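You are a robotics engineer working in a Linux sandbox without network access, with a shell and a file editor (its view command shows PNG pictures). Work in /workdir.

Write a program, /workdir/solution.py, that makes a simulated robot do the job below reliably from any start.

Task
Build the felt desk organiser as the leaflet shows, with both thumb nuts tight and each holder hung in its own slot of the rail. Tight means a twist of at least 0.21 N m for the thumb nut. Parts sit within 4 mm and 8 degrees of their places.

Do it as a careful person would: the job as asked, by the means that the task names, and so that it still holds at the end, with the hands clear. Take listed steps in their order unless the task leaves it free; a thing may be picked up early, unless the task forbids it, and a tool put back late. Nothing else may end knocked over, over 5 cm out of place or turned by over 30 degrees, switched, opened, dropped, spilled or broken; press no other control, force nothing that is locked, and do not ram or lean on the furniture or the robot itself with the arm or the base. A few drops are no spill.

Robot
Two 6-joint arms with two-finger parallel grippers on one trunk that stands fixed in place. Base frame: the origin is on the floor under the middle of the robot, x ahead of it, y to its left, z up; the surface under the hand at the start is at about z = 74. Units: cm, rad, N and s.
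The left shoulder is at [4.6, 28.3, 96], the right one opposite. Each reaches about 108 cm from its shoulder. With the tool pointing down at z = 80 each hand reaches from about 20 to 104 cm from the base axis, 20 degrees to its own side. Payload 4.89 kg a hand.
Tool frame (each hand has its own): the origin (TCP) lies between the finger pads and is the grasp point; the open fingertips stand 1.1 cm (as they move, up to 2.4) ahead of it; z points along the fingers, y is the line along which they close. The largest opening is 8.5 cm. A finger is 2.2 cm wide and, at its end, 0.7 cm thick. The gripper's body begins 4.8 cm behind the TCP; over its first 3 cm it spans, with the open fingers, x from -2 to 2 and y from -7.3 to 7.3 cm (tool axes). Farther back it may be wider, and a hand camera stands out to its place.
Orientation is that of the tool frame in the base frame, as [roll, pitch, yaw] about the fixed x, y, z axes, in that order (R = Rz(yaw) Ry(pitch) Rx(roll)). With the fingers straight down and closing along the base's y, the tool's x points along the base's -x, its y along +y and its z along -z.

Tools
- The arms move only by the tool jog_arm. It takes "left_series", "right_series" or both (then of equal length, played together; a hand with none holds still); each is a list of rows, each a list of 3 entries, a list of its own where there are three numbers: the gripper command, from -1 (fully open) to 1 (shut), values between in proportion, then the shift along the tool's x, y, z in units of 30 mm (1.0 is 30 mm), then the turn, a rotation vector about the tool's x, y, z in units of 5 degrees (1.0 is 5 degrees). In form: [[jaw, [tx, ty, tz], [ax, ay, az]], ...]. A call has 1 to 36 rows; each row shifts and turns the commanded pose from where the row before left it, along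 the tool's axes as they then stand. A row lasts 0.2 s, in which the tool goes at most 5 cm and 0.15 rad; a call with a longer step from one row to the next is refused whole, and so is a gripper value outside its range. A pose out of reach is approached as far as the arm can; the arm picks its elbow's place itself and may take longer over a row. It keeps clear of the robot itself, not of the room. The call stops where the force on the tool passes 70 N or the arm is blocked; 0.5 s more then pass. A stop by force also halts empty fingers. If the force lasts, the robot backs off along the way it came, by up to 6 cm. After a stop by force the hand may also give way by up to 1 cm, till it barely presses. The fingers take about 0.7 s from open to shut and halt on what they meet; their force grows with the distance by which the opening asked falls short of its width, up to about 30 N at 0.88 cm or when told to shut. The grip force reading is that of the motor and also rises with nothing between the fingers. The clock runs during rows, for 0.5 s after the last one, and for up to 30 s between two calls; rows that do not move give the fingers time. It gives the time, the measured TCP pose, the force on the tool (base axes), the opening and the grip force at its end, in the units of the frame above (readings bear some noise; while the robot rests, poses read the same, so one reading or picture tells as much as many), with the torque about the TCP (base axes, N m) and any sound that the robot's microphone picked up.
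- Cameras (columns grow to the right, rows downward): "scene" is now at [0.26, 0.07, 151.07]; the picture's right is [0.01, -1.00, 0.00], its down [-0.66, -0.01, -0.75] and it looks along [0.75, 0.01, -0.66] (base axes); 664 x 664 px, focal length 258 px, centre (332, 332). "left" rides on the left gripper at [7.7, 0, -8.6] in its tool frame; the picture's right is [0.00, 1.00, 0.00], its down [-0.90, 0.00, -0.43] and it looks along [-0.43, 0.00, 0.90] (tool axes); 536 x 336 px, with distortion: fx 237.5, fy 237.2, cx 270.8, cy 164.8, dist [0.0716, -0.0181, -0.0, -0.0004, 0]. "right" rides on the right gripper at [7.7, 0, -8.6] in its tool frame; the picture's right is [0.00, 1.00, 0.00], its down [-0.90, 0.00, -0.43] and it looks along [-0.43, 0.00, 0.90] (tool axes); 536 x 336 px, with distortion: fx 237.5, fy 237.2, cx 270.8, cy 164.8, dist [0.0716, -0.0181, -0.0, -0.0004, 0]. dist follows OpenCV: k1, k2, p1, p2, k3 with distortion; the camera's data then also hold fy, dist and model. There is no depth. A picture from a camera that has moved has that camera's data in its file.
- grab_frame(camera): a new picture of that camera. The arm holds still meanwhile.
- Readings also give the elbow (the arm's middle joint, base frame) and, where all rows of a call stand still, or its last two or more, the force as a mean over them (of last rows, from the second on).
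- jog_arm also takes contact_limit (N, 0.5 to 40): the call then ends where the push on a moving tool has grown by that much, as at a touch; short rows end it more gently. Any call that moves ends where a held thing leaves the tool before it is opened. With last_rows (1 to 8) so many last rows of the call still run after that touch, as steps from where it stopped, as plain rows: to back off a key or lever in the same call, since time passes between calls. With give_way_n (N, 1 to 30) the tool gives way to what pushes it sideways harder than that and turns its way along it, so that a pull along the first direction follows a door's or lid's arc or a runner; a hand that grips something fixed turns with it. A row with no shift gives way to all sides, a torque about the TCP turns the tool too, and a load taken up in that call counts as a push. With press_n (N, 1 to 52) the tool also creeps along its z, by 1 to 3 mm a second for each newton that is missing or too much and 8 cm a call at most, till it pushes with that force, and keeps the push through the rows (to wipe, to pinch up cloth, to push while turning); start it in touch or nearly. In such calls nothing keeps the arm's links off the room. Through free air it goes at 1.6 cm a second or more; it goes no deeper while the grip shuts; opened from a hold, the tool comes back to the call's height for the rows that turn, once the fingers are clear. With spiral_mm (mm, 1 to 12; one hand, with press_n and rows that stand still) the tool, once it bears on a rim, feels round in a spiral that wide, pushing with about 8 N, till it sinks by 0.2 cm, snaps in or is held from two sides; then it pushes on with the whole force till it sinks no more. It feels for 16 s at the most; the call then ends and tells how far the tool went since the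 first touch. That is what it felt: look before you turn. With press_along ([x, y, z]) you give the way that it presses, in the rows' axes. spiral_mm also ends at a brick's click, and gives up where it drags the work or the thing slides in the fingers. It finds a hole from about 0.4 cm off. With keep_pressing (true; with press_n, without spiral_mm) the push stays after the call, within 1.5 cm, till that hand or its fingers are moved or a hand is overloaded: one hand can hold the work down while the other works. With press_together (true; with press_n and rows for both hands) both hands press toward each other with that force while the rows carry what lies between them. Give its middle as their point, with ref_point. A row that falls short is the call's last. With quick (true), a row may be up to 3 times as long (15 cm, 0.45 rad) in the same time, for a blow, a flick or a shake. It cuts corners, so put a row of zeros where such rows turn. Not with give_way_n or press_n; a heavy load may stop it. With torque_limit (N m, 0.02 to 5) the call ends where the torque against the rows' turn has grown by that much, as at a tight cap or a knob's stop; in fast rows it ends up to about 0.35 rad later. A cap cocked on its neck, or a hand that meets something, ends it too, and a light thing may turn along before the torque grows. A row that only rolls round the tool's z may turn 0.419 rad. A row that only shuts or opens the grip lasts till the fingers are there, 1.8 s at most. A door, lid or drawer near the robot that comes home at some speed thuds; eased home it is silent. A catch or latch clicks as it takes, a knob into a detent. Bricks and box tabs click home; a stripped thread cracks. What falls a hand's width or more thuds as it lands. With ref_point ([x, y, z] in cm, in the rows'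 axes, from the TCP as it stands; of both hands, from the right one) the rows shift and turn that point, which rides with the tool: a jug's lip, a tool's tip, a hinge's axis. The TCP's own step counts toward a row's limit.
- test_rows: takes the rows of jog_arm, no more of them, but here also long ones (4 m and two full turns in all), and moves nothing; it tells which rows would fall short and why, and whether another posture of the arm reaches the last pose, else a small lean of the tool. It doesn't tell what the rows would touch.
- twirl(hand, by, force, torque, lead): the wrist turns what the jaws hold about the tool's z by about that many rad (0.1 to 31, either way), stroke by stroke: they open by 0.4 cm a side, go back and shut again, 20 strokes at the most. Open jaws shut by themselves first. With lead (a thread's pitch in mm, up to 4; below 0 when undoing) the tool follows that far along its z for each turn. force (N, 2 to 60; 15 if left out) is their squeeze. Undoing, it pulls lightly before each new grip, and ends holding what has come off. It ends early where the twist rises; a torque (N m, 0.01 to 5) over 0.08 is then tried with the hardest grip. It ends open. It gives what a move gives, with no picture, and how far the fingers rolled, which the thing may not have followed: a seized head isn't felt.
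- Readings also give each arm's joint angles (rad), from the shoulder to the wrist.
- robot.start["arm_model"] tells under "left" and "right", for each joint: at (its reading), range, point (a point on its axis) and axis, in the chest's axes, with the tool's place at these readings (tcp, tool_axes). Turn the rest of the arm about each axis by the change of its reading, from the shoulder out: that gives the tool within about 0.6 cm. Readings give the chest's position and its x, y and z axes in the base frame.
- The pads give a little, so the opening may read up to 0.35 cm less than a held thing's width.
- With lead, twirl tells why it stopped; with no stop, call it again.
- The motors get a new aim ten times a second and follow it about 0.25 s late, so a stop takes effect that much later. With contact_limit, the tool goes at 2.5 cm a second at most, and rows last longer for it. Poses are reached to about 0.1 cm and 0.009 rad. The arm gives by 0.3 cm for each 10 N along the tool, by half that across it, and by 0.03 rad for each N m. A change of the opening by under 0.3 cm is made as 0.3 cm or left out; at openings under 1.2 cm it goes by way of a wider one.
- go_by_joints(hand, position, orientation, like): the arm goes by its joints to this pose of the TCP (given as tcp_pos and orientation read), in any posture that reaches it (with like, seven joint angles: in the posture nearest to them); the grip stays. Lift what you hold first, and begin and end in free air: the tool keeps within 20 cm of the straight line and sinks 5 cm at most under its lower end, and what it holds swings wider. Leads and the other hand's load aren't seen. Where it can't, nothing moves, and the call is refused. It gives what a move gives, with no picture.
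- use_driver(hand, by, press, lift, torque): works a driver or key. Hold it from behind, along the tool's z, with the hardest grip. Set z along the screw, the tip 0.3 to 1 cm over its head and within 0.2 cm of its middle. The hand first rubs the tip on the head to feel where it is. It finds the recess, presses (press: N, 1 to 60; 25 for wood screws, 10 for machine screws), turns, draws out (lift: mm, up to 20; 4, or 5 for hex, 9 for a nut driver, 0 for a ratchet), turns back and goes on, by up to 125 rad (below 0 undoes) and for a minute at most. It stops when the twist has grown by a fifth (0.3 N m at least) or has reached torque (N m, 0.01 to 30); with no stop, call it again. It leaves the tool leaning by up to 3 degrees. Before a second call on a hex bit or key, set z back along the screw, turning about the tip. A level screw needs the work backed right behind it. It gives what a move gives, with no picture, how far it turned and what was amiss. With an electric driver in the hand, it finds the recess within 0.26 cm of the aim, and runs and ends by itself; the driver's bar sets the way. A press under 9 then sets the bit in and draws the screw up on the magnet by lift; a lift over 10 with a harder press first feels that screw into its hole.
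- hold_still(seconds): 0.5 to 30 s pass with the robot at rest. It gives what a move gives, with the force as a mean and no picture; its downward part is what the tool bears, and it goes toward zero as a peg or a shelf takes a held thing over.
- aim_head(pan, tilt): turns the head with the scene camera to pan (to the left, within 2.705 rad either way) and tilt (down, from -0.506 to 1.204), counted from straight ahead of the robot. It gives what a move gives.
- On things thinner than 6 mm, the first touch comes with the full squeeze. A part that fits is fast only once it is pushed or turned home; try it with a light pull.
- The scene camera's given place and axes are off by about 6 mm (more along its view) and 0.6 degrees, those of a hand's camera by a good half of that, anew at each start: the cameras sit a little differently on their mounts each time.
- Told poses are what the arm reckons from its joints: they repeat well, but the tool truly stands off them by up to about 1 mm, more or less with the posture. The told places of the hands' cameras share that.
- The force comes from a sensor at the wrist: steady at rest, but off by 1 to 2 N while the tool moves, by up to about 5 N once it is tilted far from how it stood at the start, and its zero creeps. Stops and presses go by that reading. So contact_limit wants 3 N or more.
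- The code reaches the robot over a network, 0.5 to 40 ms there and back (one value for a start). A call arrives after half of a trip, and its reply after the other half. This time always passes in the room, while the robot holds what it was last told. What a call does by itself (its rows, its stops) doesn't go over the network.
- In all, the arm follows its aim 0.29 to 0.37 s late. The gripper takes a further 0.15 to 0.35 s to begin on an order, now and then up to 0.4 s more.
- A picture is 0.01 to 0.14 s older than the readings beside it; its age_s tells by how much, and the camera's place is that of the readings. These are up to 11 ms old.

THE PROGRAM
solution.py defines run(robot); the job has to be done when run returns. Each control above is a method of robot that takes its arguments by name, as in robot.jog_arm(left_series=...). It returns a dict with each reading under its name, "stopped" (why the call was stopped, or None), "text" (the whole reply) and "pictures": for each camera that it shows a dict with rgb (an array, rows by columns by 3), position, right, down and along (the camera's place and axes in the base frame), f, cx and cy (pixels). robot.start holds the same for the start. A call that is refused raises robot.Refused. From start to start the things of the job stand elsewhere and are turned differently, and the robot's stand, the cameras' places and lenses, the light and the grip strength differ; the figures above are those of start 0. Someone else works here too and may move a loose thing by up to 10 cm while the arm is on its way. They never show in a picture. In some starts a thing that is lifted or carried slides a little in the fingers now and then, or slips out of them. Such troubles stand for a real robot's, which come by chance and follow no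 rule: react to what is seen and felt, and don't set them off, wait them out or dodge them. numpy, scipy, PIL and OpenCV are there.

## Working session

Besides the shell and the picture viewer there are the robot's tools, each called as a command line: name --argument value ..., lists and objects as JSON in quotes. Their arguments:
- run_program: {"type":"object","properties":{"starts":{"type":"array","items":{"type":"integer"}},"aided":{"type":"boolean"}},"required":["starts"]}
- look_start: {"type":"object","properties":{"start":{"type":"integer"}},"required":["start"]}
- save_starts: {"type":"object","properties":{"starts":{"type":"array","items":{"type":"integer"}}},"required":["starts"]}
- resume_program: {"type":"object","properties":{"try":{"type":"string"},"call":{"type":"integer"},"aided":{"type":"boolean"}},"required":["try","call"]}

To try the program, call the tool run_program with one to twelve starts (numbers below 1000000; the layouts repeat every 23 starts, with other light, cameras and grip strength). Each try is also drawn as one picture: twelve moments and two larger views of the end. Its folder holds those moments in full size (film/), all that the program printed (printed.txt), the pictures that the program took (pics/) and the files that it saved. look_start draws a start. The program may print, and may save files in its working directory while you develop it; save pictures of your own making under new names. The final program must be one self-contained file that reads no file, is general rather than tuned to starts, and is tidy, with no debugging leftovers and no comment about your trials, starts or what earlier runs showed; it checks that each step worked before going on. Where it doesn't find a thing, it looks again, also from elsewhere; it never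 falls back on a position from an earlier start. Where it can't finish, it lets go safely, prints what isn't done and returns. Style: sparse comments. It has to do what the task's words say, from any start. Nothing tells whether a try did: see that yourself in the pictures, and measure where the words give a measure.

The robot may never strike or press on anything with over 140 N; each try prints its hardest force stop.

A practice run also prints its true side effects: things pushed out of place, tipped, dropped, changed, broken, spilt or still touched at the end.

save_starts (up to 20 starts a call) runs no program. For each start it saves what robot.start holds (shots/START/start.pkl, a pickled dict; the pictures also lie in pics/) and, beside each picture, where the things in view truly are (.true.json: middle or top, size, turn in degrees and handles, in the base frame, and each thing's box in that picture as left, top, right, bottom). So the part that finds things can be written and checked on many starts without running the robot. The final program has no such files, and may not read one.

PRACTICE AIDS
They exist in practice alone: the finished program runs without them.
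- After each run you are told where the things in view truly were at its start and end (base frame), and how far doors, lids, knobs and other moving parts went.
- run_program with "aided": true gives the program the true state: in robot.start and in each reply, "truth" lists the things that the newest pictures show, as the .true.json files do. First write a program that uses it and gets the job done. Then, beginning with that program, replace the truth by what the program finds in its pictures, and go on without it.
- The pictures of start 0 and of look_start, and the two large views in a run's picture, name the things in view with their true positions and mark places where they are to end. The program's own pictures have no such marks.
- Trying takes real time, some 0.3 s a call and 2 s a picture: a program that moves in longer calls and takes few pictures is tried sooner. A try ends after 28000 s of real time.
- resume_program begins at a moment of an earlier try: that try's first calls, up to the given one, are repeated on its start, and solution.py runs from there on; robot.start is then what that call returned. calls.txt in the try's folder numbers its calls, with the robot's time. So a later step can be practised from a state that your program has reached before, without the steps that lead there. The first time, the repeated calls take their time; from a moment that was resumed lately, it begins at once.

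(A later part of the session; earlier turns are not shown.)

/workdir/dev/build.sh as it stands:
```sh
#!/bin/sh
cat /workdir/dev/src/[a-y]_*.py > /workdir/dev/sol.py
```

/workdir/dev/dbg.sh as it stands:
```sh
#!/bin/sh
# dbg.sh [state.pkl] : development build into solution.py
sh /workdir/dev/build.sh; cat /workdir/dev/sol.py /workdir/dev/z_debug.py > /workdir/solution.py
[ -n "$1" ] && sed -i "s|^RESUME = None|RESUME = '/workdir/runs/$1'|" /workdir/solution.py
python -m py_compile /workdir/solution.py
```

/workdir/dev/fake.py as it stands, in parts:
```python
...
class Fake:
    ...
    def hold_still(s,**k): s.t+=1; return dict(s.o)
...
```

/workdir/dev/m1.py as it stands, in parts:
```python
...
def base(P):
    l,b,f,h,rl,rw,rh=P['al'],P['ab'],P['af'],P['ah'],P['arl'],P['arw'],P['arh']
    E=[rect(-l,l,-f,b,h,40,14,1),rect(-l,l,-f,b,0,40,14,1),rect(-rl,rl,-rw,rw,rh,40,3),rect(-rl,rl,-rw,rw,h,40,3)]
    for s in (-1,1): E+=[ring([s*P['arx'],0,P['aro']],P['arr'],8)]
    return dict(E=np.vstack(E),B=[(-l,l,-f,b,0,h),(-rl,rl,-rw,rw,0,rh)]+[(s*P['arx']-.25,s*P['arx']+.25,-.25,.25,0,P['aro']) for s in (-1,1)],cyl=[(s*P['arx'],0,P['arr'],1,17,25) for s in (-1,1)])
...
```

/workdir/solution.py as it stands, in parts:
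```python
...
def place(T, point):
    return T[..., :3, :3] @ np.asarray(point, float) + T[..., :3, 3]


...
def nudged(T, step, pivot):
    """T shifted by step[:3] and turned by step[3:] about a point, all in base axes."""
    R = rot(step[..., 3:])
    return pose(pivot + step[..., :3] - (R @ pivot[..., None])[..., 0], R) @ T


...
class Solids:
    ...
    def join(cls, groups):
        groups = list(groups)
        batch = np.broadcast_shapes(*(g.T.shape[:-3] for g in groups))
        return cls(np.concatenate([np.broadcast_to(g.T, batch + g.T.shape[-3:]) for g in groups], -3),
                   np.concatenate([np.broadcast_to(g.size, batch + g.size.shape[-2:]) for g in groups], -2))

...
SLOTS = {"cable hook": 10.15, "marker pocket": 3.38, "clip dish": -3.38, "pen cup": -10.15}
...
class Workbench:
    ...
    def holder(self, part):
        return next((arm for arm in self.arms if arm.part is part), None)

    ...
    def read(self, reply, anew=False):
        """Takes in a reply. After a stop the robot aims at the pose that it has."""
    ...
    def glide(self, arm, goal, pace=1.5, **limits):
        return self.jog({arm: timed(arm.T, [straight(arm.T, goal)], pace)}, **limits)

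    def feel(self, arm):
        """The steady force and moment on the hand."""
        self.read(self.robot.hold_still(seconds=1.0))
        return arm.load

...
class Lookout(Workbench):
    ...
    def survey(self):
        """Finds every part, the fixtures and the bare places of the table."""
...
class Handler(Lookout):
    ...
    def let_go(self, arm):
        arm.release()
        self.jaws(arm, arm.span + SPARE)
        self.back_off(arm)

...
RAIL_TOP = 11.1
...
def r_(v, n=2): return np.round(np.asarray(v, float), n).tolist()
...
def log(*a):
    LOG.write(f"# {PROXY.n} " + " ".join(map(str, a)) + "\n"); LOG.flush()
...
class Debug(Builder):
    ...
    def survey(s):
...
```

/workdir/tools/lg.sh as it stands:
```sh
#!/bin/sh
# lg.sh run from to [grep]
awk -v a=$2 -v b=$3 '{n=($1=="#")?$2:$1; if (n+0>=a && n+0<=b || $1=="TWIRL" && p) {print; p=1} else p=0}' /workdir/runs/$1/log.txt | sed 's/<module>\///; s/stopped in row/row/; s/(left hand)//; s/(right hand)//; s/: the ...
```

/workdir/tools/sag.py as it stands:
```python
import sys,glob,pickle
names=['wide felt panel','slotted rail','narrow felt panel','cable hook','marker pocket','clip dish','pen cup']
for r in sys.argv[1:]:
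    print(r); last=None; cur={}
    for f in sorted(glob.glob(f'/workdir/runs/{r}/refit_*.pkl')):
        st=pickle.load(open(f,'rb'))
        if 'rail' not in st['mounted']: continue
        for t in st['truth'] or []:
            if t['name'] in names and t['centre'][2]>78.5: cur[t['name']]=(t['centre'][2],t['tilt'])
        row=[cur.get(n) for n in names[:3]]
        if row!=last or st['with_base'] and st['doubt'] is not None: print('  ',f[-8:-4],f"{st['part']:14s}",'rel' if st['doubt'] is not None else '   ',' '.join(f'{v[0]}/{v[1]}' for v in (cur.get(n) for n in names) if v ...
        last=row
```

```bash
cd /workdir; export OMP_NUM_THREADS=1 OPENBLAS_NUM_THREADS=1; python tools/sag.py 024_start38 024_start30; ls runs/024_start38 | grep -v -e ov_ -e refit_ -e confirm_ | tr '\n' ' '; tools/lg.sh 024_start38 380 560 | grep -v TEST | sed 's/base moved[^e]*e[^e]*err/B err/' | cut -c1-220 | tail -120
```

```text
024_start38
   0257 narrow panel       79.1/0 83.9/0
   0271 narrow panel       79.1/0 83.9/0 94.1/0
   0286 narrow panel       79.1/0 83.9/0 87.7/0
   0290 narrow panel   rel 79.1/0 83.9/0 87.6/0
   0329 top bar        rel 79.1/0 83.9/0 87.6/0
   0369 first nut      rel 79.1/0 83.9/0 87.6/0
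   0408 second nut     rel 79.1/0 83.9/0 87.6/0
   0444 cable hook     rel 79.1/0 83.9/1 87.6/0 82.8/4
   0476 marker pocket      79.1/0 83.9/0 87.6/0 82.8/2 82.7/2
   0480 marker pocket  rel 79.0/0 83.7/2 87.4/0 82.6/4 82.3/4
   0510 clip dish          79.0/0 83.6/2 87.3/0 82.5/4 82.3/4 83.8/0
   0514 clip dish      rel 79.0/0 83.6/2 87.3/0 82.5/4 82.3/4 83.4/4
   0544 pen cup            78.9/0 83.6/2 87.3/0 82.5/4 82.2/4 83.4/4 81.6/1
   0548 pen cup        rel 78.9/0 83.6/2 87.3/0 82.5/4 82.2/4 83.3/4 81.2/4
024_start30
   0240 narrow panel       79.1/0 83.9/1
   0254 narrow panel       79.1/0 83.9/1 94.0/0
   0267 narrow panel       79.1/0 83.9/1 87.7/0
   0271 narrow panel   rel 79.1/0 83.9/0 87.6/0
   0309 top bar        rel 79.1/0 83.9/0 87.6/0
   0351 first nut      rel 79.1/0 83.9/0 87.6/0
   0392 second nut     rel 79.1/0 83.9/0 87.6/0
   0442 cable hook     rel 79.1/0 83.9/0 87.6/0 82.8/3
   0476 marker pocket  rel 79.0/0 83.7/2 87.5/0 82.6/4 82.4/4
   0507 clip dish          79.1/0 83.8/2 87.5/0 82.7/4 82.5/4 83.8/2
   0511 clip dish      rel 79.1/0 83.8/2 87.5/0 82.7/4 82.5/4 83.6/4
   0554 pen cup            79.1/0 83.9/2 87.6/0 82.8/4 82.5/4 83.6/4 83.7/0
   0566 pen cup            79.1/0 83.9/0 87.6/0 82.8/2 82.6/2 83.7/2 81.6/0
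   0570 pen cup        rel 79.1/0 83.9/2 87.6/0 82.7/4 82.5/4 83.6/4 81.5/4
calls.txt film film.png log.txt pics printed.txt solution.py st_0040.pkl st_0056.pkl st_0075.pkl st_0094.pkl st_0132.pkl st_0171.pkl st_0212.pkl st_0251.pkl st_0290.pkl st_0329.pkl st_0369.pkl st_0408.pkl st_0444.pkl st_0480.pkl st_0514.pkl st_0548.pkl   380 t818 lift/draw_out r p[81.86,-34.97,78.36] F[0.6,-0.1,-1.7] M[0.01,0.08,0.01] w2.82
  382 t825 insert/travel r p[75.4,-21.83,96.2] F[0.2,0.2,-1.2] M[-0.02,0.02,0.02] w2.82
# 390 refit second nut n3 seen [0.63,0.69] moved [-0.02,-0.06,0.0] 0.2deg err[-0.02,-0.01,0.01] yaw120.4/-154.0 tilt0.3/0 B err[-0.17,0.03,0.05] yaw-89.4/-90.0 tilt0.0/0 off [0.12,0.05,2.21] 0.4
  391 t841 _run_module_as_main/insert r p[75.43,-21.75,96.21] F[0.2,-0.3,-1.5] M[0.05,0.01,0.02] w2.82
  392 t842 enter/settle r p[75.34,-21.74,95.35] F[0.3,-1.0,-0.7] M[0.14,0.03,0.04] w2.82
  393 t843 enter/feel r p[75.34,-21.74,95.35] F[0.6,-0.6,-0.9] M[0.09,0.07,0.04] w2.82
  394 t846 insert/enter r p[75.35,-21.79,94.59] F[0.5,-0.9,-0.4] M[0.09,-0.01,0.01] w2.82 STOP row 10  limit
  395 t847 is_caught/is_caught r p[75.35,-21.79,94.59] F[0.3,-0.5,-1.1] M[0.06,-0.06,0.01] w2.82 STOP row 3  limit
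  396 t848 is_caught/is_caught r p[75.35,-21.79,94.59] F[0.7,-0.8,-1.2] M[0.09,0.02,0.02] w2.82
# 396 caught True [0.05,0.0,0.57]
  397 t913 insert/tighten r p[75.38,-21.79,94.42] F[0.0,-0.1,-1.4] M[-0.01,-0.01,0.02] w4.19
TWIRL clock: 912.8 | fingers rolled: 16.755 | strokes: 6
  398 t978 insert/tighten r p[75.36,-21.82,94.15] F[0.5,-0.2,-1.2] M[0.0,0.06,0.02] w4.19
TWIRL clock: 977.9 | fingers rolled: 15.708 | strokes: 6
  399 t1016 insert/tighten r p[75.36,-21.83,94.13] F[0.3,-0.8,-1.0] M[0.1,0.02,0.03] w4.22 STOP the twist at the wrist rose to the torque asked for
TWIRL clock: 1015.8 | fingers rolled: 5.323 | strokes: 4 | stopped: the twist at the wrist rose to the torque asked for
  400 t1028 insert/tighten r p[75.35,-21.83,94.15] F[0.2,-0.3,-1.3] M[0.06,0.03,0.02] w4.16 STOP the twist at the wrist rose to the torque asked for
TWIRL clock: 1028.3 | fingers rolled: 0.0 | strokes: 2 | stopped: the twist at the wrist rose to the torque asked for
# 404 refit second nut n2 seen [0.69,0.62] moved [0.01,-0.03,-0.0] 0.1deg err[0.05,-0.03,-0.0] yaw-89.3/161.0 tilt0.0/0 B err[-0.14,0.02,0.05] yaw-89.5/-90.0 tilt0.0/0 off [0.02,-0.01,-0.0] 0.1
  405 t1032 let_go/jaws r p[75.36,-21.83,94.14] F[-0.1,-0.3,-1.3] M[0.05,-0.03,0.03] w3.65
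  406 t1035 let_go/back_off r p[75.37,-21.73,99.08] F[0.5,-0.3,-0.9] M[0.04,0.08,0.01] w3.65
# 408 refit second nut n2 seen [0.67,0.76] moved [0.04,-0.04,-0.07] 1.7deg err[0.09,-0.07,-0.08] yaw-89.2/161.0 tilt1.7/0 B err[-0.11,-0.02,0.05] yaw-89.5/-90.0 tilt0.0/0 off [0.02,0.01,-0.08] 1.
# 408 plan cable hook right mount cost 3.5 tool z[0.2,0.16,-0.97] x[-0.76,-0.6,-0.26] at [0.0,-3.0,2.8]
  412 t1045 take/travel r p[97.57,-19.68,86.45] F[0.5,-1.1,-0.2] M[0.17,0.07,0.07] w3.65
  413 t1047 take/jaws r p[97.57,-19.68,86.42] F[0.8,-0.5,-0.5] M[0.09,0.08,0.06] w5.82
# 414 refit cable hook n1 seen [0.82] moved [-0.04,0.05,0.0] 0.1deg err[-0.01,-0.03,-0.0] yaw-51.9/-52.0 tilt0.0/0
  415 t1049 _run_module_as_main/take r p[98.58,-18.81,81.52] F[0.4,-0.5,-1.3] M[0.11,0.02,0.05] w5.82
  416 t1052 _run_module_as_main/take r p[99.63,-18.04,76.9] F[0.3,0.0,-0.6] M[0.03,0.03,0.02] w5.82
# 417 refit cable hook n1 seen [0.61] moved [0.05,0.04,0.0] 0.1deg err[0.04,0.01,0.0] yaw-52.0/-52.0 tilt0.0/0
  418 t1053 take/settle r p[99.6,-18.05,76.76] F[-0.2,-0.4,-0.6] M[0.1,-0.05,0.04] w5.82
  419 t1055 take/jaws r p[99.63,-17.93,76.77] F[0.4,-0.8,-0.7] M[0.13,0.04,0.06] w2.82
  420 t1056 lift/draw_out r p[99.61,-17.96,78.24] F[-0.1,-1.1,-1.1] M[0.18,-0.04,0.03] w2.82
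  422 t1063 insert/travel r p[69.77,-16.37,85.38] F[-0.1,-0.8,-1.4] M[0.11,-0.04,0.03] w2.82
# 429 refit cable hook n3 seen [0.59,0.68] moved [-0.11,0.01,0.11] 0.2deg err[0.0,0.05,0.12] yaw-89.2/-90.0 tilt0.2/0 B err[-0.13,0.01,0.05] yaw-89.8/-90.0 tilt0.0/0 off [-0.09,-1.35,2.34] 0.6
  430 t1075 _run_module_as_main/insert r p[69.79,-16.48,85.3] F[1.0,-1.1,0.0] M[0.17,0.14,0.06] w2.82
  431 t1077 enter/settle r p[71.1,-16.44,84.94] F[0.0,-1.0,-1.0] M[0.14,0.0,0.05] w2.82
  432 t1078 enter/settle r p[71.1,-16.46,85.14] F[-0.1,-1.3,-1.4] M[0.19,-0.03,0.07] w2.82
  433 t1078 enter/settle r p[71.13,-16.47,85.05] F[0.5,-1.4,-0.4] M[0.2,0.05,0.07] w2.82
  434 t1080 enter/feel r p[71.13,-16.47,85.06] F[0.2,-0.7,-0.8] M[0.1,-0.01,0.04] w2.82
  435 t1083 enter/lower r p[71.12,-16.45,83.92] F[0.4,-0.9,-0.7] M[0.12,0.04,0.05] w2.82
  436 t1086 insert/seat_down r p[71.15,-16.45,83.2] F[0.5,-0.5,-0.7] M[0.04,0.03,0.02] w2.82
# 440 refit cable hook n2 seen [0.61,0.6] moved [0.08,-0.0,-0.08] 0.3deg err[0.08,0.07,0.02] yaw-89.9/-91.0 tilt0.6/0 B err[-0.17,0.06,0.05] yaw-90.2/-90.0 tilt0.0/0 off [0.05,0.23,0.05] 0.6
  441 t1088 let_go/jaws r p[71.13,-16.43,83.17] F[0.2,-0.8,-0.6] M[0.11,0.0,0.04] w3.58
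  442 t1091 let_go/back_off r p[69.86,-16.39,87.98] F[0.4,-1.2,-1.1] M[0.19,0.02,0.05] w3.58
# 444 refit cable hook n2 seen [0.64,0.71] moved [-0.1,-0.01,-0.02] 2.5deg err[-0.03,0.06,0.12] yaw-89.7/-90.0 tilt1.9/4 B err[-0.1,0.06,0.05] yaw-90.3/-90.0 tilt0.0/0 off [0.06,0.08,0.03] 2.0
# 444 plan marker pocket right mount cost 3.1 tool z[-0.49,0.12,-0.87] x[-0.84,0.21,0.5] at [0.0,-3.3,3.4]
  448 t1100 take/travel r p[81.37,-28.84,86.03] F[-0.7,-1.1,-0.6] M[0.11,-0.05,-0.04] w3.65
  449 t1102 take/jaws r p[81.38,-28.86,85.98] F[-0.5,-0.5,-1.0] M[0.06,-0.02,0.02] w5.41
# 450 refit marker pocket n1 seen [0.72] moved [0.07,0.09,-0.0] 0.0deg err[0.05,0.07,0.05] yaw76.0/76.0 tilt0.0/0
  451 t1104 _run_module_as_main/take r p[78.94,-28.26,81.76] F[-0.6,-0.9,-0.6] M[0.13,-0.07,-0.05] w5.41
  452 t1107 _run_module_as_main/take r p[76.6,-27.64,77.29] F[0.3,-0.3,0.2] M[0.04,-0.02,0.03] w5.41
# 453 refit marker pocket n1 seen [0.64] moved [0.03,-0.03,0.0] 0.1deg err[0.08,0.05,0.05] yaw75.9/76.0 tilt0.0/0
  454 t1108 take/jaws r p[76.6,-27.63,77.3] F[0.4,-0.5,0.1] M[0.07,0.02,0.02] w4.61
  455 t1117 lift/draw_out r p[76.55,-27.67,93.47] F[-0.3,-0.4,-1.1] M[0.05,-0.02,-0.01] w4.61
  456 t1118 lift/draw_out r p[76.55,-27.67,94.81] F[-0.5,0.2,-1.1] M[-0.01,-0.04,0.04] w4.61
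  458 t1127 insert/travel r p[58.03,-16.11,99.32] F[0.0,-2.2,-1.8] M[0.17,-0.05,0.03] w4.61
  459 t1130 insert/travel r p[69.41,-9.54,85.52] F[0.6,-1.8,-1.0] M[0.25,0.01,0.14] w4.61
# 467 refit marker pocket n3 seen [0.56,0.6] moved [0.0,0.01,0.05] 1.2deg err[-0.04,0.05,0.13] yaw-90.4/-90.0 tilt1.5/4 B err[-0.03,0.01,0.05] yaw-90.0/-90.0 tilt0.0/0 off [-0.13,-1.34,2.31] 1.6
  468 t1146 _run_module_as_main/insert r p[69.4,-9.66,85.3] F[0.0,-1.2,-1.3] M[0.18,-0.09,0.09] w4.61
  469 t1148 enter/settle r p[70.71,-9.69,85.2] F[-2.0,-1.7,-1.2] M[0.24,-0.17,0.1] w4.61
  470 t1149 enter/feel r p[70.72,-9.69,85.2] F[-1.7,-1.8,-1.5] M[0.26,-0.11,0.12] w4.61
  471 t1153 enter/lower r p[70.66,-9.69,84.0] F[0.6,-1.1,-0.1] M[0.16,0.1,0.1] w4.61
  472 t1155 insert/seat_down r p[70.64,-9.69,83.31] F[-0.9,-0.9,-0.7] M[0.15,-0.09,0.08] w4.61 STOP row 8  limit
# 476 refit marker pocket n2 seen [0.58,0.58] moved [0.05,-0.11,-0.18] 1.2deg err[-0.03,-0.09,-0.1] yaw-90.3/-90.0 tilt0.9/2 B err[-0.06,-0.03,0.05] yaw-89.9/-90.0 tilt0.0/0 off [0.07,-0.0,-0.02]
  477 t1160 let_go/jaws r p[70.64,-9.69,83.31] F[-0.2,-1.2,-0.6] M[0.18,-0.08,0.09] w5.44
  478 t1162 let_go/back_off r p[68.11,-9.7,87.61] F[0.3,-0.9,-1.8] M[0.13,-0.11,0.07] w5.44
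# 480 refit marker pocket n2 seen [0.58,0.71] moved [0.09,0.05,-0.22] 5.0deg err[-0.04,-0.04,0.11] yaw-90.0/-90.0 tilt4.2/4 B err[-0.03,-0.03,0.05] yaw-89.9/-90.0 tilt0.0/0 off [0.02,0.06,-0.24] 4
# 480 plan clip dish right mount cost 2.1 tool z[0.0,0.0,-1.0] x[-1.0,-0.01,-0.0] at [0.0,-2.1,2.4]
  484 t1175 take/travel r p[68.91,16.0,86.45] F[0.3,-1.2,-1.2] M[0.16,0.01,0.01] w5.44
  485 t1176 take/jaws r p[68.92,15.99,86.43] F[0.1,-1.0,-0.7] M[0.13,-0.01,0.03] w7.65
# 486 refit clip dish n1 seen [0.65] moved [-0.11,-0.02,0.0] 0.0deg err[0.04,0.0,0.0] yaw-89.6/-90.0 tilt0.0/0
  487 t1178 _run_module_as_main/take r p[68.93,15.99,81.4] F[-0.6,-0.8,-0.2] M[0.12,-0.1,0.03] w7.65
  488 t1181 _run_module_as_main/take r p[68.79,15.98,76.35] F[-0.2,-0.5,0.0] M[0.07,-0.04,0.03] w7.65
# 489 refit clip dish n1 seen [0.44] moved [0.09,-0.03,-0.0] 0.1deg err[0.13,-0.02,0.0] yaw-89.5/-90.0 tilt0.0/0
  490 t1182 take/settle r p[68.91,15.98,76.36] F[-0.2,-1.0,-0.4] M[0.14,-0.03,0.0] w7.65
  491 t1184 take/jaws r p[68.91,15.98,76.35] F[0.4,-0.9,0.1] M[0.13,0.04,0.0] w4.61
  492 t1185 lift/draw_out r p[68.91,15.95,77.84] F[-0.3,-1.2,-1.8] M[0.17,-0.04,0.01] w4.61
  494 t1191 insert/travel r p[70.72,-3.02,86.74] F[0.1,-1.1,-0.6] M[0.16,0.0,0.03] w4.61
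# 501 refit clip dish n3 seen [0.58,0.56] moved [-0.08,-0.01,0.11] 0.8deg err[0.04,-0.04,0.08] yaw-89.9/-90.0 tilt0.6/0 B err[-0.06,-0.01,0.05] yaw-90.0/-90.0 tilt0.0/0 off [0.11,-1.25,2.3] 0.6
  502 t1200 _run_module_as_main/insert r p[70.63,-2.94,86.61] F[0.7,-1.0,-0.2] M[0.15,0.08,0.03] w4.61
  503 t1202 enter/settle r p[71.97,-2.9,86.41] F[-1.0,-0.5,-1.1] M[0.06,-0.14,0.01] w4.61
  504 t1203 enter/feel r p[71.97,-2.9,86.42] F[-0.7,-0.7,-1.0] M[0.08,-0.1,0.02] w4.61
  505 t1207 enter/lower r p[71.95,-2.89,85.36] F[0.1,-0.6,-0.6] M[0.1,0.01,0.02] w4.61
  506 t1209 insert/seat_down r p[71.96,-2.91,84.56] F[0.1,-0.9,-0.9] M[0.12,0.01,0.02] w4.61
# 510 refit clip dish n2 seen [0.55,0.52] moved [-0.04,0.02,0.11] 1.2deg err[-0.07,0.01,0.22] yaw-90.5/-90.0 tilt1.3/0 B err[-0.05,-0.02,0.05] yaw-90.0/-90.0 tilt0.0/0 off [-0.05,-0.07,0.23] 1.4
  511 t1212 let_go/jaws r p[71.96,-2.9,84.57] F[0.2,-1.0,-0.3] M[0.17,0.0,0.03] w5.44
  512 t1214 let_go/back_off r p[72.03,-2.88,89.56] F[-0.2,-1.0,-0.9] M[0.13,-0.03,0.01] w5.44
# 514 refit clip dish n2 seen [0.58,0.6] moved [0.04,-0.04,-0.55] 3.7deg err[-0.03,-0.03,0.09] yaw-90.6/-90.0 tilt4.9/4 B err[-0.04,-0.06,0.05] yaw-89.9/-90.0 tilt0.0/0 off [-0.05,-0.03,-0.32] 5.0
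# 514 plan pen cup right mount cost 3.1 tool z[-0.26,0.0,-0.97] x[-0.97,0.01,0.26] at [0.0,-2.7,6.0]
  518 t1223 take/travel r p[76.2,-40.61,89.48] F[-0.1,-0.6,-1.0] M[0.06,0.01,0.0] w5.44
  519 t1224 take/jaws r p[76.21,-40.6,89.46] F[-0.6,-0.4,-1.0] M[0.04,-0.05,0.0] w7.65
# 520 refit pen cup n1 seen [0.71] moved [0.07,0.1,0.0] 0.0deg err[-0.03,-0.05,0.05] yaw89.7/90.0 tilt0.0/0
  521 t1226 _run_module_as_main/take r p[74.93,-40.41,84.95] F[0.5,-0.8,-0.5] M[0.09,0.07,-0.01] w7.65
  522 t1229 _run_module_as_main/take r p[73.54,-40.44,79.98] F[-0.2,-0.7,-0.4] M[0.08,-0.04,0.01] w7.65
# 523 refit pen cup n1 seen [0.46] moved [0.03,0.02,0.0] 0.0deg err[-0.0,-0.02,0.05] yaw89.7/90.0 tilt0.0/0
  524 t1231 take/jaws r p[73.54,-40.45,79.99] F[-0.5,0.0,-0.2] M[-0.01,-0.09,0.03] w4.61
  525 t1232 lift/draw_out r p[73.5,-40.45,81.47] F[0.2,-0.8,-1.4] M[0.11,0.05,-0.01] w4.61
  527 t1241 insert/travel r p[70.7,-3.8,101.21] F[-0.1,-2.0,-1.4] M[0.25,-0.05,0.08] w4.61
  528 t1245 insert/travel r p[70.05,3.88,86.03] F[-0.3,-1.1,-1.0] M[0.16,-0.07,0.07] w4.61
# 535 refit pen cup n3 seen [0.52,0.49] moved [-0.06,-0.01,0.08] 0.2deg err[-0.03,-0.03,0.02] yaw-89.9/-90.0 tilt0.4/0 B err[-0.04,-0.09,0.05] yaw-89.7/-90.0 tilt0.0/0 off [-0.12,-1.29,2.2] 0.4
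  536 t1259 _run_module_as_main/insert r p[70.06,3.75,86.01] F[0.3,-0.7,-0.9] M[0.1,0.01,0.03] w4.61
  537 t1261 enter/settle r p[71.28,3.7,85.86] F[-0.1,-0.7,-0.6] M[0.12,-0.04,0.05] w4.61
  538 t1262 enter/feel r p[71.29,3.71,85.84] F[0.3,-0.9,-1.2] M[0.14,-0.01,0.06] w4.61
  539 t1266 enter/lower r p[71.33,3.74,84.8] F[-0.3,-0.9,-0.4] M[0.17,-0.04,0.06] w4.61
  540 t1268 insert/seat_down r p[71.32,3.76,83.88] F[0.0,-0.5,-1.8] M[0.09,-0.05,0.05] w4.61
# 544 refit pen cup n2 seen [0.64,0.58] moved [0.01,0.0,-0.01] 0.5deg err[0.03,-0.04,0.05] yaw-89.8/-90.0 tilt0.9/1 B err[-0.12,-0.02,0.05] yaw-89.7/-90.0 tilt0.0/0 off [0.06,0.05,0.03] 0.9
  545 t1271 let_go/jaws r p[71.32,3.76,83.89] F[0.7,-0.2,-1.4] M[0.05,0.04,0.04] w5.41
  546 t1273 let_go/back_off r p[70.13,3.83,88.74] F[0.4,-1.3,-0.7] M[0.18,0.04,0.05] w5.41
# 548 refit pen cup n2 seen [0.56,0.64] moved [0.14,0.04,-0.39] 3.8deg err[-0.02,0.0,0.09] yaw-89.9/-90.0 tilt3.0/4 B err[-0.03,-0.05,0.05] yaw-89.7/-90.0 tilt0.0/0 off [-0.0,0.1,-0.36] 3.0
# 552 PRINT The organiser is built.
```

View /workdir/runs/024_start38/film.png

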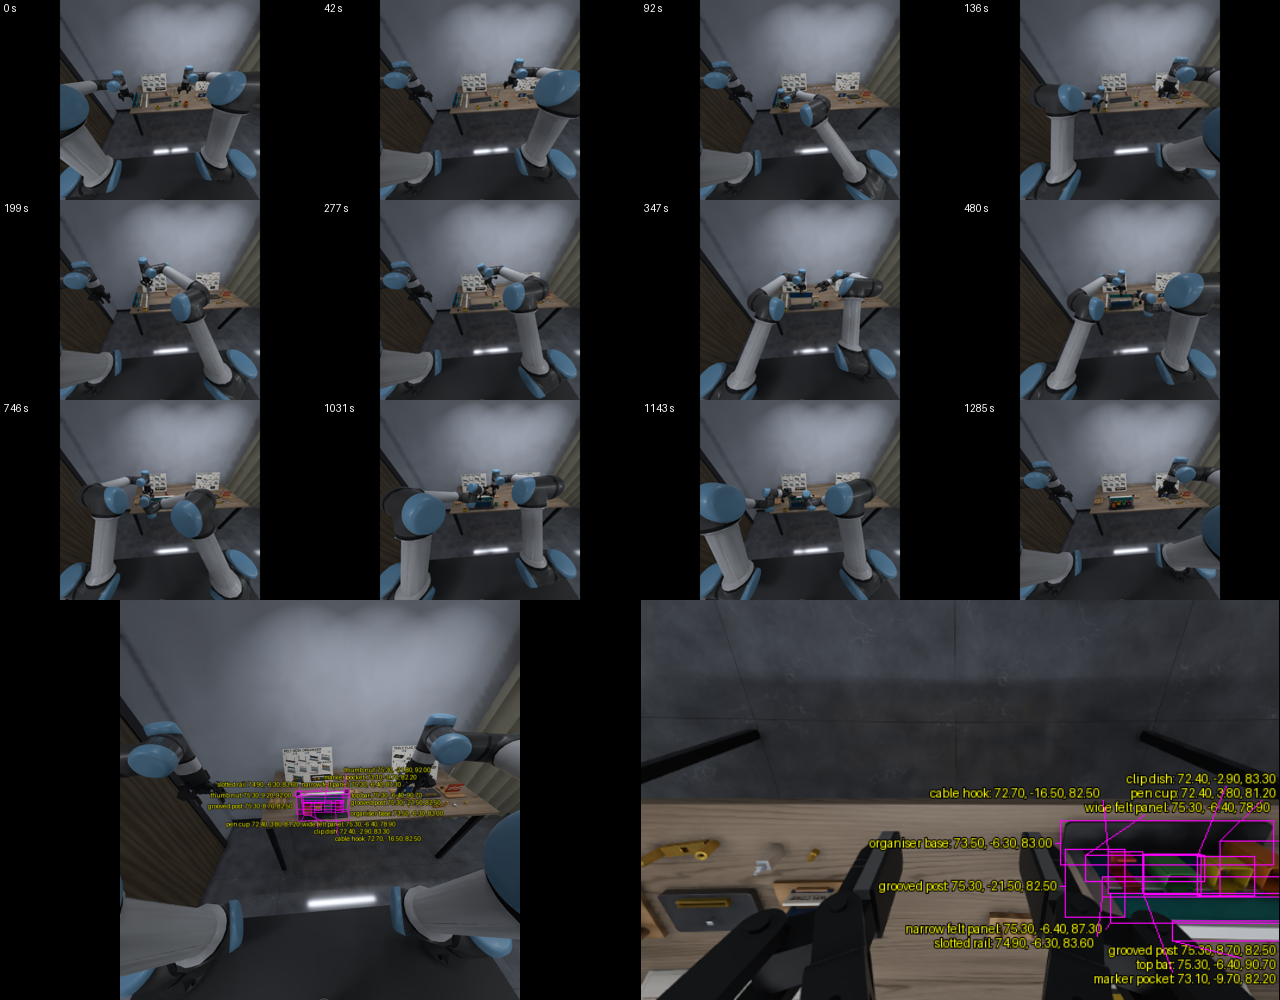

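```bash
cd /workdir; ls runs/024_start38/film; cat runs/024_start38/printed.txt
```

```text
00_0s.png
01_42s.png
02_92s.png
03_136s.png
04_199s.png
05_277s.png
06_347s.png
07_480s.png
08_746s.png
09_1031s.png
10_1143s.png
11_1285s.png
552 The organiser is built.
calls 552 clock 1285 wall 1596 cpu 100 MB 575
```

```bash
cd /workdir; cat > dev/x_sag.py <<'E'

NAMES=['wide felt panel','slotted rail','narrow felt panel','cable hook','marker pocket','clip dish','pen cup']
def tell(s, what, arm):
    F = s.feel(arm)
    cur = {}
    for cam in ("scene", arm.name):
        PROXY.grab_frame(camera=cam)
        cur.update({t['name']: t for t in PROXY.truth or []})
    R = s.base.T[:3, :3]
    log("SAG", f"{what:16s}", ' '.join(f"{cur[n]['centre'][2]}/{cur[n]['tilt']}" if n in cur else '-' for n in NAMES), "F", r_(F[:3] @ R, 1), r_(F[3:] @ R), "z", r_(arm.T[2, 3]))
def probe(s):
    s.survey()
    part = s.parts["pen cup"]; arm = s.holder(part); part.T = arm.T @ arm.hold
    T0 = arm.T; R = s.base.T[:3, :3]; pivot = place(s.base.T, (SLOTS[part.name], -0.7, RAIL_TOP - 0.8))
    def go(z, deg, y=0, pace=0.12):
        st = s.glide(arm, nudged(T0, np.r_[R @ (0, y, z), R @ X * np.radians(deg)], pivot), pace, contact_limit=10)
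        tell(s, f"z{z} a{deg} {bool(st)}", arm)
    tell(s, "start", arm)
    go(0, -2); go(0, -4); go(0.3, -4); go(0.5, -4); go(0.3, -2); go(0.3, 0); go(0.3, 2); go(0.3, 4); go(0.1, 4); go(0, 4); go(-0.1, 4)
    s.let_go(arm); tell(s, "released", arm)
    for _ in range(3):
        s.robot.hold_still(seconds=30); tell(s, "waited", arm)
Debug.build = probe
Debug.let_be = lambda s: None
E
sh dev/dbg.sh 024_start38/refit_0544.pkl; cat dev/x_sag.py >> solution.py; sed -n 535,548p runs/024_start38/calls.txt | cut -c1-200
```

```text
535 1257.9 s grab_frame
536 1259.3 s jog_arm
537 1260.8 s jog_arm
538 1262.3 s hold_still
539 1265.6 s jog_arm
540 1267.8 s jog_arm
541 1268.0 s test_rows
542 1269.2 s jog_arm
543 1269.3 s grab_frame
544 1269.3 s grab_frame
545 1271.2 s jog_arm
546 1273.4 s jog_arm
547 1273.4 s grab_frame
548 1273.5 s grab_frame
```

resume_program --try "024_start38" --call 540 --aided true

```text
start 38: the program ran to its end; ended at 1411 s after 64 calls; force stops 0; side effects: none; picture: runs/025_start38/film.png
truly, at the start (base frame, cm): organiser base middle [88.2, -6.2, 83.0], turned -86.0 degrees; grooved post middle [94.3, -27.9, 83.4], turned -92.0 degrees; grooved post middle [94.0, -34.4, 83.4], turned -92.0 degrees; wide felt panel middle [89.1, 31.6, 78.4], turned 0.0 degrees; narrow felt panel middle [89.0, 27.1, 77.3], turned 0.0 degrees; slotted rail middle [89.0, 22.2, 76.0], turned 0.0 degrees; top bar middle [90.1, 14.8, 74.5], turned 1.0 degrees; pen cup middle [72.6, -40.4, 77.7], turned 90.0 degrees; clip dish middle [71.7, -2.0, 75.6], turned -161.0 degrees; marker pocket middle [74.3, -27.2, 76.7], turned 76.0 degrees; cable hook middle [100.9, -17.0, 76.5], turned -52.0 degrees; thumb nut middle [81.8, -35.0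, 74.8], turned -13.0 degrees; thumb nut middle [74.4, -18.6, 74.8], turned 118.0 degrees; peg holder middle [94.2, -31.0, 76.0], turned -92.0 degrees; slotted holder middle [89.0, 27.1, 75.1], turned -90.0 degrees
truly, at the end (base frame, cm): organiser base middle [73.5, -6.3, 83.0], turned -90.0 degrees; grooved post middle [75.3, 8.7, 82.5], turned -89.0 degrees; grooved post middle [75.3, -21.5, 82.5], turned 91.0 degrees; wide felt panel middle [75.3, -6.4, 79.0], turned -90.0 degrees; narrow felt panel middle [75.3, -6.4, 87.3], turned -90.0 degrees; slotted rail middle [74.9, -6.3, 83.6], turned -90.0 degrees; top bar middle [75.3, -6.4, 90.7], turned -90.0 degrees; pen cup middle [72.4, 3.7, 81.2], turned -90.0 degrees; clip dish middle [72.4, -2.9, 83.4], turned -90.0 degrees; marker pocket middle [73.1, -9.7, 82.3], turned -90.0 degrees; cable hook middle [72.8, -16.5, 82.5], turned -90.0 degrees; thumb nut middle [75.3, 9.2, 92.0], turned -39.0 degrees; slotted holder middle [89.0, 27.1, 75.1], turned -90.0 degrees; peg holder middle [94.2, -31.0, 76.0], turned -92.0 degrees
64 Not done: pen cup
calls 64 clock 1411 wall 142 cpu 0 MB 89
```

```bash
cd /workdir; grep SAG runs/025_start38/log.txt | cut -c1-200
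```

```text
# 3 SAG start            78.9/0 83.6/2 87.3/0 82.5/4 82.2/4 83.4/4 81.6/1 F [0.6, 0.3, -1.4] [0.0, 0.11, 0.06] z 83.91
# 7 SAG z0 a-2 False     78.9/0 83.6/2 87.3/0 82.4/4 82.2/4 83.3/4 81.8/2 F [0.4, -0.2, -1.0] [0.05, 0.04, 0.03] z 84.03
# 11 SAG z0 a-4 False     78.9/0 83.6/1 87.3/0 82.5/4 82.2/4 83.4/4 81.8/5 F [0.5, 0.2, -2.3] [0.05, 0.1, 0.01] z 84.08
# 15 SAG z0.3 a-4 False   78.9/0 83.6/2 87.3/0 82.5/4 82.2/4 83.3/4 82.2/4 F [0.7, 0.1, -0.9] [0.01, 0.13, 0.03] z 84.48
# 19 SAG z0.5 a-4 False   78.9/0 83.6/2 87.3/0 82.5/4 82.2/4 83.3/4 82.3/5 F [1.2, -0.1, -0.8] [0.04, 0.17, 0.05] z 84.6
# 23 SAG z0.3 a-2 False   78.9/0 83.6/2 87.3/0 82.4/4 82.2/4 83.3/4 82.1/3 F [1.0, 0.7, -1.2] [-0.03, 0.15, 0.04] z 84.35
# 27 SAG z0.3 a0 False    78.9/0 83.6/2 87.3/0 82.5/4 82.2/4 83.3/4 81.9/0 F [0.8, 0.3, -1.2] [0.05, 0.12, 0.06] z 84.21
# 31 SAG z0.3 a2 False    78.9/0 83.6/2 87.3/0 82.4/4 82.2/4 83.3/4 81.9/1 F [0.6, 0.4, -0.9] [0.0, 0.1, 0.05] z 84.1
# 35 SAG z0.3 a4 False    79.0/0 83.7/2 87.4/0 82.6/4 82.4/4 83.5/4 81.8/3 F [1.0, -2.3, -0.1] [-0.04, 0.12, -0.01] z 83.99
# 39 SAG z0.1 a4 False    79.0/0 83.8/2 87.5/0 82.6/4 82.4/4 83.5/4 81.6/3 F [0.9, -3.0, -0.4] [0.03, 0.12, 0.01] z 83.78
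# 43 SAG z0 a4 False      79.0/0 83.8/2 87.5/0 82.7/4 82.4/4 83.5/4 81.5/4 F [0.7, -3.7, -0.7] [0.05, 0.13, 0.07] z 83.65
# 47 SAG z-0.1 a4 False   79.1/0 83.8/2 87.6/0 82.7/4 82.5/4 83.6/4 81.5/3 F [0.4, -3.0, -0.1] [-0.02, 0.03, -0.05] z 83.65
# 52 SAG released         79.0/0 83.6/2 87.3/0 82.5/4 82.3/4 83.4/4 81.2/4 F [0.2, 0.3, -0.6] [0.0, 0.04, 0.02] z 88.32
# 56 SAG waited           79.0/0 83.6/2 87.3/0 82.5/4 82.3/4 83.4/4 81.2/4 F [0.8, -0.3, -0.4] [0.07, 0.12, 0.07] z 88.32
# 60 SAG waited           79.0/0 83.6/2 87.3/0 82.5/4 82.3/4 83.4/4 81.2/4 F [0.6, -0.0, -0.7] [0.04, 0.09, 0.05] z 88.32
# 64 SAG waited           79.0/0 83.6/2 87.3/0 82.5/4 82.3/4 83.4/4 81.2/4 F [0.4, -0.0, -0.7] [0.04, 0.06, 0.04] z 88.32
```

```bash
cd /workdir; python - <<'E'
s=open('dev/x_sag.py').read()
a=s.index('    tell(s, "start", arm)'); b=s.index('Debug.build')
s=s[:a]+'''    tell(s, "start", arm)
    go(0.3, 0); go(0.3, 0, 0.15); go(0.3, 0, 0.3); go(0.3, 0, 0.15); go(0.3, 0, 0); go(0.3, 0, -0.15); go(0.3, 0, -0.3); go(0.3, 0, 0)
    go(0.3, 4); go(0.3, 4, -0.07); go(0.3, 4, -0.14); go(0.3, 4, -0.21); go(0.3, 4, -0.28); go(0.1, 4, -0.2); go(0, 4, -0.2); go(-0.1, 4, -0.2)
    s.let_go(arm); tell(s, "released", arm)
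'''+s[b:]
s=s.replace('f"z{z} a{deg} {bool(st)}"','f"z{z} a{deg} y{y} {int(bool(st))}"')
open('dev/x_sag.py','w').write(s)
E
sh dev/dbg.sh 024_start38/refit_0544.pkl; cat dev/x_sag.py >> solution.py
```

```text
(no output)
```

resume_program --try "024_start38" --call 540 --aided true

```text
start 38: the program ran to its end; ended at 1322 s after 72 calls; force stops 0; side effects: none; picture: runs/026_start38/film.png
truly, at the start (base frame, cm): organiser base middle [88.2, -6.2, 83.0], turned -86.0 degrees; grooved post middle [94.3, -27.9, 83.4], turned -92.0 degrees; grooved post middle [94.0, -34.4, 83.4], turned -92.0 degrees; wide felt panel middle [89.1, 31.6, 78.4], turned 0.0 degrees; narrow felt panel middle [89.0, 27.1, 77.3], turned 0.0 degrees; slotted rail middle [89.0, 22.2, 76.0], turned 0.0 degrees; top bar middle [90.1, 14.8, 74.5], turned 1.0 degrees; pen cup middle [72.6, -40.4, 77.7], turned 90.0 degrees; clip dish middle [71.7, -2.0, 75.6], turned -161.0 degrees; marker pocket middle [74.3, -27.2, 76.7], turned 76.0 degrees; cable hook middle [100.9, -17.0, 76.5], turned -52.0 degrees; thumb nut middle [81.8, -35.0, 74.8], turned -13.0 degrees; thumb nut middle [74.4, -18.6, 74.8], turned 118.0 degrees; peg holder middle [94.2, -31.0, 76.0], turned -92.0 degrees; slotted holder middle [89.0, 27.1, 75.1], turned -90.0 degrees
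truly, at the end (base frame, cm): organiser base middle [73.4, -6.3, 83.0], turned -90.0 degrees; grooved post middle [75.0, 8.8, 82.5], turned -88.0 degrees; grooved post middle [75.3, -21.4, 82.5], turned 91.0 degrees; wide felt panel middle [75.2, -6.4, 79.0], turned -90.0 degrees; narrow felt panel middle [75.2, -6.4, 87.4], turned -90.0 degrees; slotted rail middle [74.8, -6.3, 83.6], turned -90.0 degrees; top bar middle [75.2, -6.3, 90.7], turned -89.0 degrees; pen cup middle [72.2, 3.8, 81.2], turned -90.0 degrees; clip dish middle [72.2, -3.0, 83.4], turned -90.0 degrees; marker pocket middle [73.0, -9.7, 82.3], turned -90.0 degrees; cable hook middle [72.7, -16.5, 82.5], turned -90.0 degrees; thumb nut middle [75.3, -21.8, 92.0], turned 162.0 degrees; thumb nut middle [75.1, 9.2, 92.0], turned -39.0 degrees; slotted holder middle [89.0, 27.1, 75.1], turned -90.0 degrees; peg holder middle [94.2, -31.0, 76.0], turned -92.0 degrees
72 Not done: pen cup
calls 72 clock 1322 wall 148 cpu 0 MB 90
```

```bash
cd /workdir; grep SAG runs/026_start38/log.txt | cut -c1-200
```

```text
# 3 SAG start            78.9/0 83.6/2 87.3/0 82.5/4 82.2/4 83.4/4 81.6/1 F [0.6, 0.3, -1.4] [0.0, 0.11, 0.06] z 83.91
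# 7 SAG z0.3 a0 y0 0     78.9/0 83.6/2 87.3/0 82.5/4 82.2/4 83.4/4 81.9/1 F [1.3, -0.5, -1.5] [0.12, 0.19, 0.04] z 84.15
# 11 SAG z0.3 a0 y0.15 0  79.1/0 83.9/0 87.6/0 82.8/2 82.6/2 83.7/2 82.0/1 F [1.2, -1.2, -1.4] [0.06, 0.18, 0.02] z 84.28
# 15 SAG z0.3 a0 y0.3 0   79.1/0 83.8/0 87.5/0 82.8/2 82.5/2 83.7/2 81.9/1 F [0.7, -6.6, -0.9] [0.13, 0.09, -0.03] z 84.17
# 19 SAG z0.3 a0 y0.15 0  79.1/0 83.9/0 87.6/0 82.8/2 82.6/2 83.7/2 82.0/1 F [2.0, -9.7, -0.6] [0.14, 0.16, -0.16] z 84.22
# 23 SAG z0.3 a0 y0 0     79.1/0 83.9/0 87.6/0 82.8/2 82.6/2 83.7/2 81.9/1 F [1.4, -6.9, -1.1] [0.09, 0.14, -0.12] z 84.19
# 27 SAG z0.3 a0 y-0.15 0 79.0/0 83.7/1 87.4/0 82.6/3 82.4/3 83.5/3 82.0/1 F [1.0, -1.0, -1.7] [0.12, 0.16, 0.03] z 84.27
# 31 SAG z0.3 a0 y-0.3 0  79.0/0 83.7/0 87.4/0 82.7/2 82.4/2 83.6/2 82.1/0 F [0.6, 8.5, -0.1] [0.06, 0.09, 0.01] z 84.3
# 35 SAG z0.3 a0 y0 0     79.0/0 83.7/0 87.4/0 82.7/2 82.4/2 83.5/2 82.0/1 F [0.6, 5.6, -0.7] [0.03, 0.09, -0.04] z 84.21
# 39 SAG z0.3 a4 y0 0     79.0/0 83.7/1 87.5/0 82.6/3 82.4/3 83.5/3 81.7/3 F [0.4, 6.7, -0.1] [-0.01, 0.04, 0.02] z 83.92
# 43 SAG z0.3 a4 y-0.07 0 79.0/0 83.8/1 87.5/0 82.7/3 82.4/3 83.6/3 81.8/3 F [0.0, 7.1, -0.1] [-0.09, 0.07, 0.05] z 83.94
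# 47 SAG z0.3 a4 y-0.14 0 79.1/0 83.8/1 87.5/0 82.7/3 82.5/3 83.6/3 81.8/3 F [0.2, 9.3, -0.1] [-0.05, 0.12, 0.06] z 83.98
# 51 SAG z0.3 a4 y-0.21 0 79.1/0 83.9/1 87.6/0 82.8/3 82.6/3 83.7/3 81.9/3 F [1.3, 10.6, -0.4] [-0.04, 0.14, 0.08] z 84.07
# 55 SAG z0.3 a4 y-0.28 0 79.0/0 83.8/1 87.5/0 82.7/3 82.5/3 83.6/3 81.8/3 F [1.5, 10.9, -1.5] [0.03, 0.17, 0.09] z 83.97
# 59 SAG z0.1 a4 y-0.2 0  79.0/0 83.7/1 87.4/0 82.6/3 82.4/3 83.5/3 81.6/3 F [1.2, 8.7, -0.8] [0.04, 0.17, 0.07] z 83.81
# 63 SAG z0 a4 y-0.2 0    79.0/0 83.6/1 87.3/0 82.5/3 82.3/3 83.4/3 81.5/3 F [1.3, 7.9, -0.1] [0.03, 0.14, 0.09] z 83.67
# 67 SAG z-0.1 a4 y-0.2 0 79.0/0 83.6/2 87.4/0 82.5/4 82.3/4 83.4/4 81.5/3 F [1.1, 5.4, -0.1] [0.1, 0.2, 0.12] z 83.67
# 72 SAG released         79.0/0 83.6/2 87.4/0 82.5/4 82.3/4 83.4/4 81.2/4 F [0.8, -0.2, -2.1] [0.14, 0.13, 0.03] z 88.29
```

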